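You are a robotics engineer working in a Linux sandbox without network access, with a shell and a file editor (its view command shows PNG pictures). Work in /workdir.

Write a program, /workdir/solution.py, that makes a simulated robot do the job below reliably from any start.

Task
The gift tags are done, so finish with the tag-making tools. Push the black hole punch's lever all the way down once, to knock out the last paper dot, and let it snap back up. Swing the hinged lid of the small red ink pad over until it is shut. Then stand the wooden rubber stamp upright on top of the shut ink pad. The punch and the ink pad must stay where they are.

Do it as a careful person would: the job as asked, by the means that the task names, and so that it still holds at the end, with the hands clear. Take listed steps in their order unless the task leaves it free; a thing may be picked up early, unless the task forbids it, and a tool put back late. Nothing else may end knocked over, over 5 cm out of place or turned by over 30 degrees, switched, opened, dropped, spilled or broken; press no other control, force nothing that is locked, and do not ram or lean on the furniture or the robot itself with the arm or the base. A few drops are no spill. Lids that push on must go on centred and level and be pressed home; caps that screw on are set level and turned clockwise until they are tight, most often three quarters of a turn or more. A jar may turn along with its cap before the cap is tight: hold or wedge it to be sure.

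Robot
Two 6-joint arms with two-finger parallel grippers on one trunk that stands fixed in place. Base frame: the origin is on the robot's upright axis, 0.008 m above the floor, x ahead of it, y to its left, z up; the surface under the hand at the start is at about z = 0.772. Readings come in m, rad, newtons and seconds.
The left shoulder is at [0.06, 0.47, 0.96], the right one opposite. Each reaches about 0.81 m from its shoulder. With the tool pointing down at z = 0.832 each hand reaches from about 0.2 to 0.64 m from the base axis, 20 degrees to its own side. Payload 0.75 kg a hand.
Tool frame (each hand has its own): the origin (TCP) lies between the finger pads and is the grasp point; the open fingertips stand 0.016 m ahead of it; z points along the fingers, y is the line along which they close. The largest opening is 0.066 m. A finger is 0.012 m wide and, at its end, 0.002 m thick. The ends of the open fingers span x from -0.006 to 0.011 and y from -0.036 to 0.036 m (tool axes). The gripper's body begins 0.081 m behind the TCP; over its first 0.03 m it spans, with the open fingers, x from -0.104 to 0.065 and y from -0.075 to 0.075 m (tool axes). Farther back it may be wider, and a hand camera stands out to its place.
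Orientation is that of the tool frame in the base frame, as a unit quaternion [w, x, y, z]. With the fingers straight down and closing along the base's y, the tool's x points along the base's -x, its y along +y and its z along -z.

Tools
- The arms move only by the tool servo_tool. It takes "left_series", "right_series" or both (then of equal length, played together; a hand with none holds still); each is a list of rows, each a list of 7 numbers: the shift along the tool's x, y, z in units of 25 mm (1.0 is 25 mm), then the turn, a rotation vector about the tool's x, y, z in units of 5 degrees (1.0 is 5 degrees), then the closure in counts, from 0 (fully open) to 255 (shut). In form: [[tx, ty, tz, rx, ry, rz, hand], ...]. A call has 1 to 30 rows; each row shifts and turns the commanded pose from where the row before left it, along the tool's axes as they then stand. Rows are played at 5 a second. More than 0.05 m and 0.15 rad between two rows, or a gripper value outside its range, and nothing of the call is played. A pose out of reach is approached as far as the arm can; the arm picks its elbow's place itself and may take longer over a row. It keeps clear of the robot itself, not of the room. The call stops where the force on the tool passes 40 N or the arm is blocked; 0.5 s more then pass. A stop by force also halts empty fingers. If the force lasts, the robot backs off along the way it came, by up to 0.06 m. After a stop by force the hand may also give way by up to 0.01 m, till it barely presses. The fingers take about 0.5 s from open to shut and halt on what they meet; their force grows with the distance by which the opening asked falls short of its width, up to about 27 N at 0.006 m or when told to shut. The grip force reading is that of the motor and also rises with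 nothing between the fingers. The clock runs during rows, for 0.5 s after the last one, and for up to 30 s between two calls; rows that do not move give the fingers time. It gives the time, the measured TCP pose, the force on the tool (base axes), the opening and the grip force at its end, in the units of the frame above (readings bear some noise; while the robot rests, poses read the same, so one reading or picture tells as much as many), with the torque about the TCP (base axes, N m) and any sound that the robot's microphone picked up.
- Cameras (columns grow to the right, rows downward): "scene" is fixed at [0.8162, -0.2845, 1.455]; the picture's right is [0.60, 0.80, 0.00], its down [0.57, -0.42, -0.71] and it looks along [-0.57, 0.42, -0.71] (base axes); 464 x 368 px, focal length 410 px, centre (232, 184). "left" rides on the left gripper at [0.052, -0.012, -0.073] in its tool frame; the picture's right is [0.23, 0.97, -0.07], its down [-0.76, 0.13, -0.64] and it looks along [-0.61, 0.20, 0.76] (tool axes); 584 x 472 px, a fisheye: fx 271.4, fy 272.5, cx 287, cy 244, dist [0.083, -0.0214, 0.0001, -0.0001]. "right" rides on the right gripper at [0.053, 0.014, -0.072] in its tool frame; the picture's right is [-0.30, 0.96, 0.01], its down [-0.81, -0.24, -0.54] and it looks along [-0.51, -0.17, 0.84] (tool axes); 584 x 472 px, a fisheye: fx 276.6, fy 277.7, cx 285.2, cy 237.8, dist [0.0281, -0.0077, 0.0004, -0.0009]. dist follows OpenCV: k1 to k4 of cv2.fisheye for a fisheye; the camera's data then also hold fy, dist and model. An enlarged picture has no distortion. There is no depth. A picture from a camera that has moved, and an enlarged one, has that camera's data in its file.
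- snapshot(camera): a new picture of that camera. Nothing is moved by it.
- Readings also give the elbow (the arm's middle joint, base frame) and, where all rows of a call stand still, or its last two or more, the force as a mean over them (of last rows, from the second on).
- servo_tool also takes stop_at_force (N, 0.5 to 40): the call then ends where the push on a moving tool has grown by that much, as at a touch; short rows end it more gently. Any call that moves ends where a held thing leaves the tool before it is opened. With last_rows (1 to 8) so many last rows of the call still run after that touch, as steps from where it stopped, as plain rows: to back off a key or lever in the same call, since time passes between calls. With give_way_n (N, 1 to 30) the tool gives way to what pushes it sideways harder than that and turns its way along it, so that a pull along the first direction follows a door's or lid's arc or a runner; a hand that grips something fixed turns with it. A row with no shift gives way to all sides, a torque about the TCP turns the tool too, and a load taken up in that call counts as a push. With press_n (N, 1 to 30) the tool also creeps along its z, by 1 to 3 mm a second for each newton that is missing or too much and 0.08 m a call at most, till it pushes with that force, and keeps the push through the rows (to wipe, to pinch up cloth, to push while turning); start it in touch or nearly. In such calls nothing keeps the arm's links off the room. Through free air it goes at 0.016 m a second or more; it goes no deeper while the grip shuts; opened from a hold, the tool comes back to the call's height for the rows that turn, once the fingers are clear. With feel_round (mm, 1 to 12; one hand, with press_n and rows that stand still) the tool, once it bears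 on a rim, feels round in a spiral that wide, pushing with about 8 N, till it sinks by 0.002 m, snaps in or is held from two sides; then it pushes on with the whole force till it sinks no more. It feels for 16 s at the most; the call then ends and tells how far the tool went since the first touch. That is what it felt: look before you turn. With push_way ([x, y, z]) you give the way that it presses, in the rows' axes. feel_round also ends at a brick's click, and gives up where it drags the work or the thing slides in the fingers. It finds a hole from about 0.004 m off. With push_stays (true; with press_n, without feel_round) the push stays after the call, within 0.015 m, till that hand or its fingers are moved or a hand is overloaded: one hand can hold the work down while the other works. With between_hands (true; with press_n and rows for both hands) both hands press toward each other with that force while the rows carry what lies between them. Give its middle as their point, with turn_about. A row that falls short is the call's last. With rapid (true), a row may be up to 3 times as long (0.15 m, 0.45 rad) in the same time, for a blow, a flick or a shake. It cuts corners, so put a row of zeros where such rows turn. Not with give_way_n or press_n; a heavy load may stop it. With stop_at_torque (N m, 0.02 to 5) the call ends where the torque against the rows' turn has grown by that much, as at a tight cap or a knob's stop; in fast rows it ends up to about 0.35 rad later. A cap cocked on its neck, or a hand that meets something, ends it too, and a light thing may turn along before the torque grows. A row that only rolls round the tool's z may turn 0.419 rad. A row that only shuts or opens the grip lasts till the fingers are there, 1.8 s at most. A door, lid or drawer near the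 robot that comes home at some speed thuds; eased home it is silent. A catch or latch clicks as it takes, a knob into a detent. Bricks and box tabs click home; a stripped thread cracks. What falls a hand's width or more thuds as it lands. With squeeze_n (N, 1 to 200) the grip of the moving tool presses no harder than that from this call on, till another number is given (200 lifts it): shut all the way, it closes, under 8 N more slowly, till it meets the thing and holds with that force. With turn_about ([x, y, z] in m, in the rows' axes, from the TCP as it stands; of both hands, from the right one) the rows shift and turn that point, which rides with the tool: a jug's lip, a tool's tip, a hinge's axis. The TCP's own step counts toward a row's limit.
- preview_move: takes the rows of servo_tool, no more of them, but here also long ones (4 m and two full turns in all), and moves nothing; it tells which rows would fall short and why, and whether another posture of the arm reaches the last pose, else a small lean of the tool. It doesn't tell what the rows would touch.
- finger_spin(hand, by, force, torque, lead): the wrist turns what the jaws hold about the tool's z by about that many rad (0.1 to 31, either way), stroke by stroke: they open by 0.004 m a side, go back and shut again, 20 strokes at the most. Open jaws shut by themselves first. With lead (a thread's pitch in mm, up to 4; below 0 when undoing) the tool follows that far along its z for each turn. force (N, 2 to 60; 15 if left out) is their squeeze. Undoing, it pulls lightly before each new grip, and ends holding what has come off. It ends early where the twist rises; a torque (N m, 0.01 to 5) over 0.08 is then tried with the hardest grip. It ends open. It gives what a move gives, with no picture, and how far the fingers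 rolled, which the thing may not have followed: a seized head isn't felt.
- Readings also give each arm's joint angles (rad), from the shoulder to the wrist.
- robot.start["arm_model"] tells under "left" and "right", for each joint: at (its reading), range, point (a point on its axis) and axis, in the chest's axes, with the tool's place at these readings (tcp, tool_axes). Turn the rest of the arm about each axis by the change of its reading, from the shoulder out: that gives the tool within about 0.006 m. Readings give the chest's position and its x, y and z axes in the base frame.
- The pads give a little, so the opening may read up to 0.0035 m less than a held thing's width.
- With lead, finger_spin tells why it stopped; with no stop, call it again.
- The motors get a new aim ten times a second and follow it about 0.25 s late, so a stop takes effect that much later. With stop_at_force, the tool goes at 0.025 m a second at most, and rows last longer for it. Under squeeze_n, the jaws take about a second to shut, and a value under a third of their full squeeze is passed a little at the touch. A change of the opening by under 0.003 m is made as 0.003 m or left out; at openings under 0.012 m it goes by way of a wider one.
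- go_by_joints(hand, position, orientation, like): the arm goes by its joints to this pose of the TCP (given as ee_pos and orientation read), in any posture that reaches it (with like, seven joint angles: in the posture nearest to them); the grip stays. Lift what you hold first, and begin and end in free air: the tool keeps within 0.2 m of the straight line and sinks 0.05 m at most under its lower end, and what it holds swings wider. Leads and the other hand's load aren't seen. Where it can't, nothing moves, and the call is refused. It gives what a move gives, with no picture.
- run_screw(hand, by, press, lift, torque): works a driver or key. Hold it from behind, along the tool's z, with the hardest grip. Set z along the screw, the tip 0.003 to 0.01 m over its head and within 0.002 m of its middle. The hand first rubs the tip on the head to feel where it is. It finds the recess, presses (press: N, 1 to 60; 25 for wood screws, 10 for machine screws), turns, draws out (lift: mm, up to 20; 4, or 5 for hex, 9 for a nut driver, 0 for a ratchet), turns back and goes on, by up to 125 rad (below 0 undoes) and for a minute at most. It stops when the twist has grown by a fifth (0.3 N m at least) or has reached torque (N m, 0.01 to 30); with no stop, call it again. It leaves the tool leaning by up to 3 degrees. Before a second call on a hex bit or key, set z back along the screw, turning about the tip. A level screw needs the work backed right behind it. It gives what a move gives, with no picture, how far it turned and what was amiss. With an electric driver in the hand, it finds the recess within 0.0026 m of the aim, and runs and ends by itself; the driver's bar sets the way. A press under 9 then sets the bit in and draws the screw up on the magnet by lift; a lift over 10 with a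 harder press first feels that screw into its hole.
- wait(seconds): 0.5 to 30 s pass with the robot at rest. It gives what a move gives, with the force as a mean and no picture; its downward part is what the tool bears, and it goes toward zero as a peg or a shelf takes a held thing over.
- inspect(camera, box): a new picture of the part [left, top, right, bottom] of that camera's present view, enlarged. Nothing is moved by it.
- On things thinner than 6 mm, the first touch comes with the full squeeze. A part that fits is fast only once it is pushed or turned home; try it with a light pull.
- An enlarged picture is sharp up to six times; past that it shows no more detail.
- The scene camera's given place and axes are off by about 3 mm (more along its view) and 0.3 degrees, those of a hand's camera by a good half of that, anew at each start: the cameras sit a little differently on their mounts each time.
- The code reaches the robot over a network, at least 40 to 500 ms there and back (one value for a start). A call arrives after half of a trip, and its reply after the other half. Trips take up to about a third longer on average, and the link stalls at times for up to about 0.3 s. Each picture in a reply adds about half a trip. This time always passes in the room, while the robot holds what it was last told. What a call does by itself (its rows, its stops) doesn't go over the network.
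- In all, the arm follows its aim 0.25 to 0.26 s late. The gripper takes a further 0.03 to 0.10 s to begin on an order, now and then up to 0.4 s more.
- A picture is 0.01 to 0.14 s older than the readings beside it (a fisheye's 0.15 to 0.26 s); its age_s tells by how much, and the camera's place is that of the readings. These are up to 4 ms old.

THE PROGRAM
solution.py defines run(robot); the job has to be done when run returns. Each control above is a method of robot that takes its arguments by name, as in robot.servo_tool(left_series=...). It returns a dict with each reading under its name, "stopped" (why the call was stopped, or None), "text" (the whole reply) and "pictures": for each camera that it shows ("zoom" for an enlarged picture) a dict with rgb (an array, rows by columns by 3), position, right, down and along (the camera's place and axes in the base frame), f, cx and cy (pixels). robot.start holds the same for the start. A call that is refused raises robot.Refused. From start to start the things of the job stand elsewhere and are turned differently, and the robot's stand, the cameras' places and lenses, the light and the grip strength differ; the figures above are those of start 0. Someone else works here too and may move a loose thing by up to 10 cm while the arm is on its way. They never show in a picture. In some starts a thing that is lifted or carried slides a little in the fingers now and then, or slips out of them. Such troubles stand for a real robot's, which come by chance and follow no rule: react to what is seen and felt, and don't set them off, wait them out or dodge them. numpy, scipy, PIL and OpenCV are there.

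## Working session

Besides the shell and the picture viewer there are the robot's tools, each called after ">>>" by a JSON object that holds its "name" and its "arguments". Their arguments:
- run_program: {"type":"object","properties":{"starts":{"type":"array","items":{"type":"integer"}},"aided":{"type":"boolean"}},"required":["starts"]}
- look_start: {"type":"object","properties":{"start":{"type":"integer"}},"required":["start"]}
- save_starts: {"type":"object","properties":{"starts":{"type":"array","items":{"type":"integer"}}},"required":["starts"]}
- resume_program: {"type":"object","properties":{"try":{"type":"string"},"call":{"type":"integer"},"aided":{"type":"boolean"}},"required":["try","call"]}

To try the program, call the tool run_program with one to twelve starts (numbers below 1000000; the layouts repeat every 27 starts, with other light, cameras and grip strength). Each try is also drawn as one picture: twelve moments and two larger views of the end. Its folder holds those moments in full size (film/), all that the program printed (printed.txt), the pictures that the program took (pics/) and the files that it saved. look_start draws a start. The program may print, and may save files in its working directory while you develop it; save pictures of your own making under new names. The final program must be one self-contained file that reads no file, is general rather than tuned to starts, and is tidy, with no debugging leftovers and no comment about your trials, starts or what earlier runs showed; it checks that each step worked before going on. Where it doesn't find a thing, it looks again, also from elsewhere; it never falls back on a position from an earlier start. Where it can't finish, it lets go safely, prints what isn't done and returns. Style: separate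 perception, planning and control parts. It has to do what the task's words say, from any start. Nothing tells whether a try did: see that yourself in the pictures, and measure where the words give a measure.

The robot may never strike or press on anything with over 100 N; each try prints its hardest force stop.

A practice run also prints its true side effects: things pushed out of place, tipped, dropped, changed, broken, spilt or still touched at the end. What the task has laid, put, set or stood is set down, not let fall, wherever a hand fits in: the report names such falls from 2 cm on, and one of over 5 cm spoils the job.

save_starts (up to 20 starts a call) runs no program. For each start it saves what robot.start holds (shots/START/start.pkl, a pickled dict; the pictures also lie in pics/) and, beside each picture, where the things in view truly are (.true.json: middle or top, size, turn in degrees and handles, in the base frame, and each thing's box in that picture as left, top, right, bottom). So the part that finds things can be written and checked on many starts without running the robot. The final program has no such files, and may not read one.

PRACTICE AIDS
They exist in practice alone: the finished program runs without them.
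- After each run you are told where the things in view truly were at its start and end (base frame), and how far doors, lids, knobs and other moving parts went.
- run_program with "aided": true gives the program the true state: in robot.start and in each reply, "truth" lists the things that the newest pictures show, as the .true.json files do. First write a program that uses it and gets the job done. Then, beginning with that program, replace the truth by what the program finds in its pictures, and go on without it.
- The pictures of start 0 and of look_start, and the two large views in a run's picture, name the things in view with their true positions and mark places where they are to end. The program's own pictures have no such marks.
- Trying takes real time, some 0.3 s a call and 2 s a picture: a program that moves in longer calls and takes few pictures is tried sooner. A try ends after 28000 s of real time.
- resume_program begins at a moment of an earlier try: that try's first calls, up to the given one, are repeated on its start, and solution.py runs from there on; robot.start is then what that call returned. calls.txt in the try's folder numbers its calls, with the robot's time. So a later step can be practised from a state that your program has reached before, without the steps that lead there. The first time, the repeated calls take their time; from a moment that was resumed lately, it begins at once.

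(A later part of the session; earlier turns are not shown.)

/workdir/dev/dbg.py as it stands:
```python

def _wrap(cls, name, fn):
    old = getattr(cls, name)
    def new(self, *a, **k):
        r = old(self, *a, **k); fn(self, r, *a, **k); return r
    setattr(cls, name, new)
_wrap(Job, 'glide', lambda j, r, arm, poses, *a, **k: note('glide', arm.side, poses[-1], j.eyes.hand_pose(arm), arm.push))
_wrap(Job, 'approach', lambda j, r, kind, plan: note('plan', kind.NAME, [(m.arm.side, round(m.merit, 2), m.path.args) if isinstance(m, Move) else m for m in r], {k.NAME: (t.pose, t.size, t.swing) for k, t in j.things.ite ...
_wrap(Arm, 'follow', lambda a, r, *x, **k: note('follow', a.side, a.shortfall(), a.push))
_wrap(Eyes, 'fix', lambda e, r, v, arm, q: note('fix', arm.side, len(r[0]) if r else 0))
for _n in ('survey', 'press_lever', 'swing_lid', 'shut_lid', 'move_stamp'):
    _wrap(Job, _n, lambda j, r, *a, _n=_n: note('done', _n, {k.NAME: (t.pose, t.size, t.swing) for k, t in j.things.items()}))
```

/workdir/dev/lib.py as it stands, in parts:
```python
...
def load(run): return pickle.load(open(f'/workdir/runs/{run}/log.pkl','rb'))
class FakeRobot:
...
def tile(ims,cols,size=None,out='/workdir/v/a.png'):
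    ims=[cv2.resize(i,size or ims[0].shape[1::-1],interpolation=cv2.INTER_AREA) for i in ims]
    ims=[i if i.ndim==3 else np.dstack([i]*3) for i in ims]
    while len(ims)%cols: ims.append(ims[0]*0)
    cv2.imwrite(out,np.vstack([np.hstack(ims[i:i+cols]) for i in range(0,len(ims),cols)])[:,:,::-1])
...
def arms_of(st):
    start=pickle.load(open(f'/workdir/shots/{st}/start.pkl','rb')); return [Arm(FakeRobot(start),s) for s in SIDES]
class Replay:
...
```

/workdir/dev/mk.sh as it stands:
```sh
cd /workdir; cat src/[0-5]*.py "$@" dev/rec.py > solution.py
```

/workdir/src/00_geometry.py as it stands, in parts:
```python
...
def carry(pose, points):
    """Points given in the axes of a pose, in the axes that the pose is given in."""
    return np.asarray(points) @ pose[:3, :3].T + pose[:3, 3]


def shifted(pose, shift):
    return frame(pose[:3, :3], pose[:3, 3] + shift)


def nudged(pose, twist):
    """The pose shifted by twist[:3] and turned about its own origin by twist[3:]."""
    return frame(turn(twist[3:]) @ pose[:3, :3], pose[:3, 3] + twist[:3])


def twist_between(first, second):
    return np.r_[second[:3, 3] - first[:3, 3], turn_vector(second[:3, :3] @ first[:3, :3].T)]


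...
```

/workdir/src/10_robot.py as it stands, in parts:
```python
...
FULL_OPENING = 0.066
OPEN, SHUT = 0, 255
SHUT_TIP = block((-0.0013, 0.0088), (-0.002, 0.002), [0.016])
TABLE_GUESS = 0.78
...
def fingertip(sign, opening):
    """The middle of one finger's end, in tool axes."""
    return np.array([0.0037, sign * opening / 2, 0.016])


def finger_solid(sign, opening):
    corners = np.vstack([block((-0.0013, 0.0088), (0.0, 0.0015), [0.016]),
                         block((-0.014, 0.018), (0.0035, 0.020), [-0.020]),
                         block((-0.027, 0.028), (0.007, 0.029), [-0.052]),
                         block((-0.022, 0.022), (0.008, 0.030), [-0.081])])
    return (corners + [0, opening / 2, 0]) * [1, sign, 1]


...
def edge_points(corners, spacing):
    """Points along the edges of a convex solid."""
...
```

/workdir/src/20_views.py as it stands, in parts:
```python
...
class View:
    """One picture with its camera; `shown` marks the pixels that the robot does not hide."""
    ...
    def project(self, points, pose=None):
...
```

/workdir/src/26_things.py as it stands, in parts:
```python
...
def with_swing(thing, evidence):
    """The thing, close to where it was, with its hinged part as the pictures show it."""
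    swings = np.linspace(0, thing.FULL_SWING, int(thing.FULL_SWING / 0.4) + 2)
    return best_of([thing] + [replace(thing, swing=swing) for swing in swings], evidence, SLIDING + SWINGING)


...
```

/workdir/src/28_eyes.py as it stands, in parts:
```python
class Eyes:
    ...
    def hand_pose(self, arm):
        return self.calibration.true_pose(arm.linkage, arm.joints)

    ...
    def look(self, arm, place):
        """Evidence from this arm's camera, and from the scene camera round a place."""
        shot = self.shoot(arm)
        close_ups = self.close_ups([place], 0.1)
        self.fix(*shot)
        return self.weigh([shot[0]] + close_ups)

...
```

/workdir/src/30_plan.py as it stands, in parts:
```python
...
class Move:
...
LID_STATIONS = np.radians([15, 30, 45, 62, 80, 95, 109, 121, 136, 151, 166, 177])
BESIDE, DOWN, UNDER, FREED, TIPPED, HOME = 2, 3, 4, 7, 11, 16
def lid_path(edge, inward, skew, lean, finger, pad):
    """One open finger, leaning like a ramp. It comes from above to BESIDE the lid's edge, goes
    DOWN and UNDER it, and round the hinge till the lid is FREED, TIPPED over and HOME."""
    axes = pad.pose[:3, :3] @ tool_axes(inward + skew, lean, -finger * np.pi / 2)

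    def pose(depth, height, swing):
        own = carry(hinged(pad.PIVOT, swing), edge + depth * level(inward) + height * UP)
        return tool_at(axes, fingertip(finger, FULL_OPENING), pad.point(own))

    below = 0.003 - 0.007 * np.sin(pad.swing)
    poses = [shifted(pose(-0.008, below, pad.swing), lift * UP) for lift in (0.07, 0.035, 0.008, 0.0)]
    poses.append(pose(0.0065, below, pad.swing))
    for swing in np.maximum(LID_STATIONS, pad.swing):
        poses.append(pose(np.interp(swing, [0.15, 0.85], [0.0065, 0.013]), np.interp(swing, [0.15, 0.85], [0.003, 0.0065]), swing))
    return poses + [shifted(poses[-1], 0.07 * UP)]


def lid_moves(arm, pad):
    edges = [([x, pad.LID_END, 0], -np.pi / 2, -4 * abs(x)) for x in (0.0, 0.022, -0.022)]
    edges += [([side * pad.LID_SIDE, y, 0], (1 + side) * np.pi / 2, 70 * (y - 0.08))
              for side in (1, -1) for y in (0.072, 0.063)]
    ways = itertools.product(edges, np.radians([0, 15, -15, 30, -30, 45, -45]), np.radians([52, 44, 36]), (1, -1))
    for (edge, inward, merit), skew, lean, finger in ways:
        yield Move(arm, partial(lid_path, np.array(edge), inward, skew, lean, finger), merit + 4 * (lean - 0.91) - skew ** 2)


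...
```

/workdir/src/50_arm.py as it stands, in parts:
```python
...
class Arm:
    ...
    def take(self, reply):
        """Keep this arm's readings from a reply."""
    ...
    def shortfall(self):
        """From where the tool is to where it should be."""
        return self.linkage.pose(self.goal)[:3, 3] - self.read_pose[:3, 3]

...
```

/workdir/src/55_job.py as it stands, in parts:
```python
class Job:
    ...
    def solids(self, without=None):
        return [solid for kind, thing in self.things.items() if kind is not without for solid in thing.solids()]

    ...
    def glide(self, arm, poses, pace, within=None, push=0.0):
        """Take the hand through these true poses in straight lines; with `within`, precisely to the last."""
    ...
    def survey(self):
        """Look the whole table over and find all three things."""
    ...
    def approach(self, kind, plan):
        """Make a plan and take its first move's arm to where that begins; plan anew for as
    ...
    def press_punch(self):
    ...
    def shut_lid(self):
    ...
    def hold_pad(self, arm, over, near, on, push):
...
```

>>> {"name": "resume_program", "arguments": {"try": "013_start7", "call": 72, "aided": true}}

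```text
start 7: the program ran to its end; ended at 174 s after 30 calls; force stops 0; side effects: ink pad is still touched; picture: runs/014_start7/film.png
truly, at the start (base frame, m): hole punch lever middle [0.532, 0.161, 0.826], turned to -0.0 degrees (shut 0.0, open 16.0); ink pad lid middle [0.357, -0.046, 0.781], turned to -0.0 degrees (shut 0.0, open 180.0); rubber stamp middle [0.597, -0.197, 0.81], turned -49.0 degrees; red ink pad middle [0.407, -0.072, 0.779], turned 63.0 degrees; fox card middle [0.634, -0.158, 0.771], turned -61.0 degrees; paper hat cutout middle [0.645, -0.093, 0.772], turned 90.0 degrees; hole punch middle [0.536, 0.152, 0.789], turned -155.0 degrees; frosted paper sprig middle [0.676, -0.171, 0.771], turned 40.0 degrees
truly, at the end (base frame, m): hole punch lever middle [0.532, 0.16, 0.826], turned to -0.0 degrees (shut 0.0, open 16.0); ink pad lid middle [0.357, -0.046, 0.781], turned to -0.0 degrees (shut 0.0, open 180.0); rubber stamp middle [0.597, -0.197, 0.81], turned -49.0 degrees; red ink pad middle [0.407, -0.072, 0.779], turned 63.0 degrees; paper hat cutout middle [0.645, -0.093, 0.772], turned 90.0 degrees; fox card middle [0.634, -0.158, 0.771], turned -61.0 degrees; hole punch middle [0.536, 0.152, 0.789], turned -155.0 degrees; foam tape roll middle [0.686, -0.013, 0.775], turned -95.0 degrees; plywood sledge shape middle [0.692, -0.081, 0.773], turned 64.0 degrees; paper poinsettia middle [0.695, -0.079, 0.771], turned 57.0 degrees; frosted paper sprig middle [0.676, -0.171, 0.771], turned 40.0 degrees; paper baubles cutout middle [0.704, -0.117, 0.772], turned -136.0 degrees; paper poinsettia middle [0.713, -0.065, 0.771], turned -20.0 degrees; paper deer cutout middle [0.697, -0.192, 0.772], turned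 18.0 degrees; paper snowball cutout middle [0.723, -0.107, 0.771], turned 6.0 degrees; paper poinsettia middle [0.725, -0.087, 0.771], turned -7.0 degrees
truly, parts that move: hole punch lever turns from 0 (shut) to 16 (open) degrees: -0 at the start, -0 to 16 on the way, -0 at the end; ink pad lid turns from 0 (shut) to 180 (open) degrees: -0 at the start, -0 to 0.1 on the way, -0 at the end
0 [0.3051, -0.0669, 0.8154] [-5. 16.  6.] 0.8108 [-12.  -7.  28.] [0.357, -0.046, 0.781] [] [0.407, -0.072, 0.779] 63.0
2 [0.313, -0.0697, 0.8157] [-4. 15.  6.] 0.8108 [-12.  -7.  27.] [0.357, -0.046, 0.781] [] [0.407, -0.072, 0.779] 63.0
4 [0.3138, -0.0694, 0.8184] [  2. -13. -11.] 0.8108 [-12.  -7.  27.] [0.357, -0.046, 0.781] [] [0.407, -0.072, 0.779] 63.0
6 [0.3132, -0.068, 0.82] [  5. -21. -14.] 0.8108 [-12.  -8.  26.] [0.357, -0.046, 0.781] [] [0.407, -0.072, 0.779] 63.0
8 [0.3132, -0.0691, 0.8286] [-1.  2. -7.] 0.8108 [-12.  -7.  28.] [0.357, -0.046, 0.781] [] [0.407, -0.072, 0.779] 63.0
10 [0.3188, -0.0709, 0.8382] [ -2.   1. -10.] 0.8108 [-11.  -6.  27.] [0.357, -0.046, 0.781] [] [0.407, -0.072, 0.779] 63.0
12 [0.323, -0.0729, 0.8441] [-1.  2. -9.] 0.8108 [-12.  -7.  27.] [0.357, -0.046, 0.781] [] [0.407, -0.072, 0.779] 63.0
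14 [0.3259, -0.0762, 0.8489] [-1.  3. -8.] 0.8108 [-13.  -7.  28.] [0.357, -0.046, 0.781] [] [0.407, -0.072, 0.779] 63.0
16 [0.3278, -0.0755, 0.8498] [-1.  0. -9.] 0.8108 [-13.  -7.  28.] [0.357, -0.046, 0.781] [] [0.407, -0.072, 0.779] 63.0
18 [0.3278, -0.0755, 0.8498] [-1.  1. -8.] 0.8108 [-12.  -7.  28.] [0.357, -0.046, 0.781] [] [0.407, -0.072, 0.779] 63.0
```

```bash
cd /workdir && python - <<'E'
import sys; sys.path.insert(0,'dev')
from lib import *
L=load('014_start7')
Z=[l[2]['pictures']['zoom']['rgb'] for l in L if l[0]=='inspect']
S=[l[2]['pictures']['left'] for l in L if l[0]=='snapshot']
v=View(S[0]); a=Arm(FakeRobot(load('013_start7')[0][2]),'left'); a.take([l for l in L if l[0]=='snapshot'][0][2])
c=v.project(carry(a.read_pose,fingertip(-1,FULL_OPENING))).astype(int)
g=lambda im:(255*(im/255.)**0.6).astype(np.uint8)
tile([g(z) for z in Z[:6]]+[g(cv2.resize(s['rgb'][c[1]-70:c[1]+70,c[0]-70:c[0]+70],(210,210))) for s in S[:6]],6,(210,210))
E
```

```text
Traceback (most recent call last):
  File "<stdin>", line 6, in <module>
  File "/workdir/src/50_arm.py", line 33, in take
    w, x, y, z = reply[f"{self.side}_orientation"]
                 ~~~~~^^^^^^^^^^^^^^^^^^^^^^^^^^^^
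KeyError: 'left_orientation'
```

View /workdir/v/a.png

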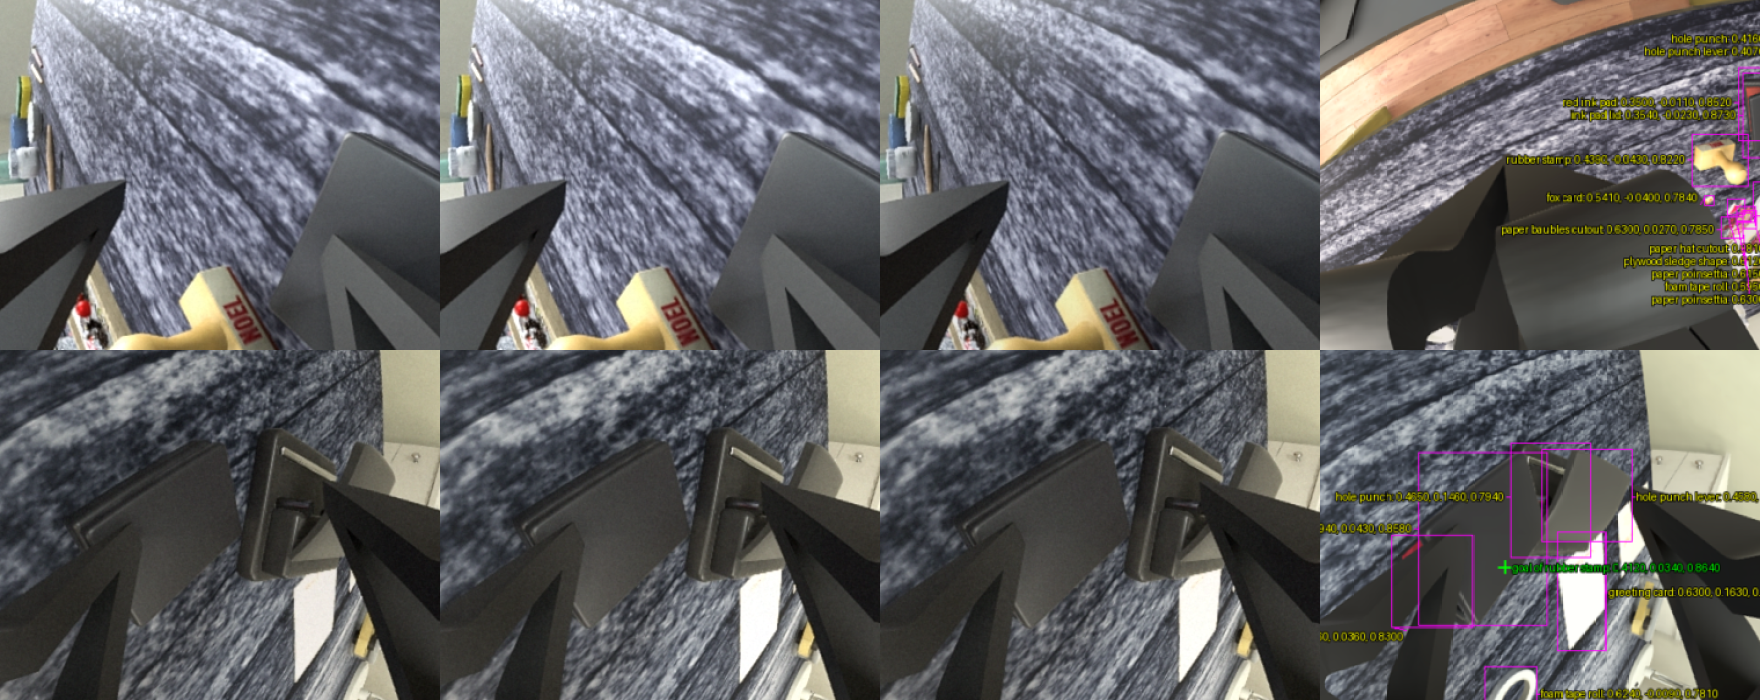

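```bash
cd /workdir && cat > dev/piecev.py <<'E'
import sys; sys.path.insert(0,'/workdir/dev')
from lib import *
L=load(sys.argv[1]); side='left'; f=int(sys.argv[2])
Z=[l[2]['pictures']['zoom']['rgb'] for l in L if l[0]=='inspect']
S=[l[2]['pictures'][side] for l in L if l[0]=='snapshot']
v=View(S[0]); a=arms_of(0)[0]; a.take([l for l in L if l[0]=='servo_tool'][0][2])
c=v.project(carry(a.read_pose,fingertip(f,FULL_OPENING))).astype(int)
g=lambda im:(255*(im/255.)**0.6).astype(np.uint8)
tile([g(z) for z in Z[:6]]+[g(cv2.resize(s['rgb'][c[1]-45:c[1]+45,c[0]-45:c[0]+45],(210,210),interpolation=cv2.INTER_CUBIC)) for s in S[:6]],6,(210,210))
E
python dev/piecev.py 014_start7 -1
```

```text
(no output)
```

View /workdir/v/a.png

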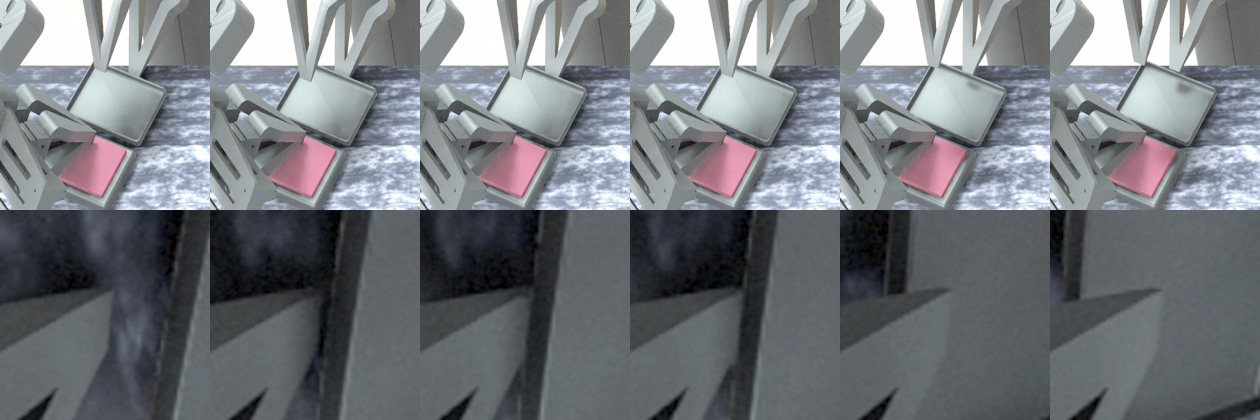

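```bash
cd /workdir && cat > dev/bite.py <<'E'
import sys; sys.path.insert(0,'/workdir/dev')
import lib; from lib import *
ims=[]
for run in sys.argv[1:]:
    class Done(Exception): pass
    old=lib.fit
    def spy(th,ev,fr,fine=True):
        r=old(th,ev,fr,fine)
        if isinstance(th,Pad) and fr[0]==0.001:
            arm=[a for a in job.arms if a.grip==OPEN][0]; hp=job.eyes.hand_pose(arm); v=ev[0].view
            f=min((1,-1),key=lambda s:carry(hp,fingertip(s,.066))[2])
            c=v.project(carry(hp,fingertip(f,.066))); S=2.2; n=320
            im=cv2.warpAffine((255*(v.rgb/255.)**.6).astype(np.uint8),np.c_[np.eye(2)*S,n/2-c*S],(n,n),flags=cv2.INTER_CUBIC)
            for q,col in((r.solids()[-1],(0,255,0)),(carry(hp,finger_solid(f,arm.opening)),(255,255,0))):
                for p in cv2.convexHull(((v.project(edge_points(q,.002))-c)*S+n/2).astype(np.float32))[:,0]: cv2.circle(im,tuple(int(round(x)) for x in p),0,col,-1)
            ims.append(im); raise Done
        return r
    lib.fit=spy
    job=Job(Replay(run))
    try: job.survey(); job.press_punch(); job.shut_lid()
    except Done: pass
    lib.fit=old
tile(ims,4)
E
python dev/bite.py 013_start7 013_start3 013_start4 013_start9
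```

```text
(no output)
```

View /workdir/v/a.png

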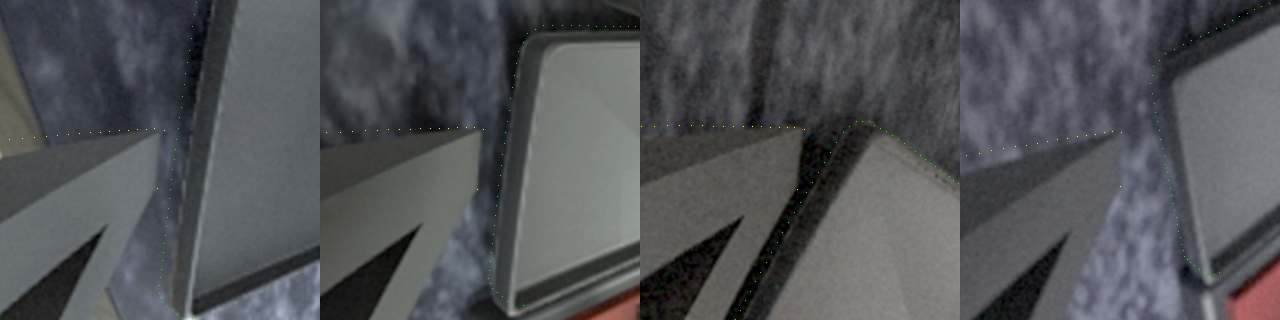

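```bash
cd /workdir && python - <<'E'
p='src/30_plan.py'; s=open(p).read()
old=s[s.index("    below = 0.003 - 0.007"):s.index("    return poses + [shifted(poses[-1], 0.07 * UP)]")]
new='''    below = 0.0025 - 0.007 * np.sin(pad.swing)
    bite = (pad.LID_GAP - 0.0025) * np.tan(lean + FINGER_TAPER) + 0.0035
    poses = [shifted(pose(-0.008, below, pad.swing), lift * UP) for lift in (0.07, 0.035, 0.008, 0.0)]
    poses.append(pose(bite, below, pad.swing))
    for swing in np.maximum(LID_STATIONS, pad.swing):
        share = np.interp(swing, [0.15, 0.85], [0, 1])
        poses.append(pose(bite + share * (0.013 - bite), 0.003 + share * 0.0035, swing))
'''
s=s.replace(old,new)
s=s.replace("np.radians([52, 44, 36]), (1, -1))","np.radians([58, 51, 44, 36]), (1, -1))").replace("4 * (lean - 0.91)","4 * (lean - 1.0)")
s=s.replace("for y in (0.072, 0.063)]","for y in (0.074, 0.069, 0.063)]")
open(p,'w').write(s)
p='src/10_robot.py'; s=open(p).read()
s=s.replace("OPEN, SHUT = 0, 255\n","FINGER_TAPER = 0.097\nOPEN, SHUT = 0, 255\n"); open(p,'w').write(s)
E
cat > dev/x_catch.py <<'E'

def run(robot):
    j = Job(robot); j.survey()
    lift, hold, release = j.approach(Pad, partial(plan_lid, j.arms))
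    pad, arm = j.things[Pad], lift.arm
    j.hold_pad(hold.arm, *hold.path(pad)[:3], 31.0)
    j.glide(arm, lift.path(pad)[:BESIDE + 1], CAREFUL, within=0.0012)
    pad = fit(pad, j.eyes.look(arm, pad.place), SLIDING / 2)
    poses = lift.path(pad)
    j.glide(arm, [poses[DOWN]], CREEPING, within=0.001)
    j.glide(arm, [poses[UNDER]], CREEPING)
    out = []; z0 = hold.arm.read_pose[2, 3]
    for a, b in zip(poses[UNDER:FREED], poses[UNDER + 1:FREED + 1]):
        for s in (0.25, 0.5, 0.75, 1):
            j.glide(arm, [nudged(a, s * twist_between(a, b))], CREEPING)
            out.append('%d/%d/%d' % (round(arm.shortfall()[2] * 1000), round(-arm.force[2]), round((arm.reply[hold.arm.side + '_ee_pos'][2] - z0) * 1000)))
    a = lift.path.args
    print(a[0][:2] * 1000, np.degrees(a[2:4]).round(), *out, 'seen %.0f' % np.degrees(with_swing(pad, j.eyes.look(arm, pad.place)).swing))
E
bash dev/mk.sh dev/dbg.py dev/x_catch.py; cat dev/an13.py; python dev/an13.py 2>&1 | cut -c1-150
```

```text
exec(open('/workdir/dev/lib.py').read())
for st in range(27):
    z,T=true_things(st); arms=arms_of(st); t0=time.time(); ob=T[Punch].solids()+T[Stamp].solids(); pad=T[Pad]
    room=Room(z,ob); p=plan_lid(arms,pad,z,ob)
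    o=f'{st} '
    if p:
        l,h,rel=p; o+=f"rel {rel} "
        e,i,sk,le,f=l.path.args; P=l.path(pad); o+=f'{l.arm.side} {l.merit:.1f} {e[:2]*1e3} skew {np.degrees(sk):.0f} lean {np.degrees(le):.0f} gap {min(room.hand_gap(p,.066) for p in P)*1e3:.0f}'
        a=h.path.args; H=h.path(pad); hr=Room(z,[carry(H[-2],s) for s in hand_solids(0)])
        o+=f' | hold {h.merit:.1f} {np.degrees(wrapped(np.array(a))).round()} gap {min(room.hand_gap(p,0) for p in H)*1e3:.0f} hands {min(hr.gap(carry(p,hand_points(.066)[0])) for p in P[:14])*1e3:.0f}'
    print(o,f'{time.time()-t0:.1f}s')
    pad=replace(pad,swing=np.pi); t0=time.time(); p=plan_stamp(arms,pad,T[Stamp],z,T[Punch].solids()+pad.solids())
    if not p or p[0].merit<-1 or time.time()-t0>2: print('     stamp',p and (p[0].arm.side,round(p[0].merit,2),np.degrees(bearing((inverse(pad.pose)@p[1])[:3,0])).round(),(p[1][2,3]-z).round(3)),f'{time.time()-t0:.1f}s')
0 rel 12 left -0.0 [ 0. 83.] skew 0 lean 58 gap 17 | hold -1.9 [55. 52. 45.] gap 14 hands 19 3.1s
1 rel 12 left -1.0 [22. 83.] skew -15 lean 58 gap 9 | hold -1.5 [77. 42. 90.] gap 38 hands 11 2.9s
2 rel 12 left -0.5 [37. 74.] skew 0 lean 58 gap 16 | hold -1.8 [81. 52.  0.] gap 15 hands 12 3.3s
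3 rel 12 left -1.5 [-37.  63.] skew 0 lean 58 gap 13 | hold -1.5 [99. 42. 90.] gap 38 hands 7 2.5s
4 rel 12 left -0.8 [-37.  74.] skew 30 lean 58 gap 16 | hold -2.2 [126.  52.   0.] gap 15 hands 17 4.6s
5 rel 12 right -0.5 [37. 74.] skew -15 lean 58 gap 17 | hold -1.8 [76. 42. 90.] gap 16 hands 5 4.1s
6 rel 12 left -0.1 [22. 83.] skew 0 lean 58 gap 17 | hold -1.9 [ 88.  42. -90.] gap 14 hands 7 2.9s
7 rel 12 left -0.2 [22. 83.] skew 15 lean 58 gap 17 | hold -2.0 [66. 42. 90.] gap 38 hands 9 2.9s
8 rel 11 right -0.3 [-22.  83.] skew 15 lean 58 gap 14 | hold -2.8 [174.  32. -90.] gap 9 hands 7 3.3s
9 rel 12 left -0.9 [-37.  74.] skew -15 lean 58 gap 12 | hold -1.7 [97. 52.  0.] gap 15 hands 16 3.4s
10 rel 12 left -1.4 [22. 83.] skew 30 lean 58 gap 8 | hold -2.0 [43. 52. 90.] gap 17 hands 13 3.1s
11 rel 12 left -0.0 [ 0. 83.] skew 0 lean 58 gap 17 | hold -1.6 [82. 52.  0.] gap 15 hands 20 3.6s
12 rel 12 right -0.2 [ 0. 83.] skew 0 lean 58 gap 14 | hold -1.5 [ 89.  42. -90.] gap 14 hands 7 4.6s
13 rel 12 left -2.1 [-37.  74.] skew 30 lean 58 gap 7 | hold -2.4 [126.  52.   0.] gap 15 hands 17 3.9s
14 rel 12 right -1.7 [22. 83.] skew -30 lean 58 gap 7 | hold -1.7 [116.  52.  90.] gap 12 hands 12 1.6s
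15 rel 12 left -1.1 [22. 83.] skew 15 lean 51 gap 14 | hold -1.6 [67. 52.  0.] gap 15 hands 14 1.8s
16 rel 11 left -0.1 [22. 83.] skew 0 lean 58 gap 16 | hold -3.0 [ 2. 52. 45.] gap 14 hands 23 2.5s
17 rel 12 left -0.2 [ 0. 83.] skew 15 lean 58 gap 17 | hold -1.5 [88. 52.  0.] gap 15 hands 19 2.2s
18 rel 11 right -0.4 [37. 74.] skew 0 lean 58 gap 17 | hold -3.5 [ 62.  32. -90.] gap 5 hands -7 4.9s
19 rel 12 right -4.7 [37. 69.] skew -45 lean 36 gap 4 | hold -3.8 [ 32.  52. -45.] gap 4 hands 8 2.7s
20 rel 11 right -0.1 [-22.  83.] skew 0 lean 58 gap 17 | hold -2.6 [114.  32.  45.] gap 17 hands 2 3.1s
21 rel 12 left -0.5 [37. 74.] skew -15 lean 58 gap 17 | hold -3.0 [  36.   52. -135.] gap 9 hands 22 3.0s
22 rel 12 right -1.0 [ 0. 83.] skew -45 lean 58 gap 12 | hold -3.0 [101.  42. -45.] gap 4 hands 8 4.4s
23 rel 12 right -0.2 [-22.  83.] skew -15 lean 58 gap 17 | hold -3.0 [108.  32. -45.] gap 5 hands 9 2.5s
24 rel 12 right -0.4 [37. 74.] skew 0 lean 58 gap 17 | hold -1.5 [85. 52.  0.] gap 15 hands 11 2.8s
25 rel 12 right -0.0 [ 0. 83.] skew 0 lean 58 gap 17 | hold -2.1 [138.  52. -45.] gap 14 hands 21 1.7s
26 rel 12 left -3.3 [-37.  63.] skew -15 lean 44 gap 8 | hold -1.8 [84. 52.  0.] gap 11 hands 9 2.3s
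```

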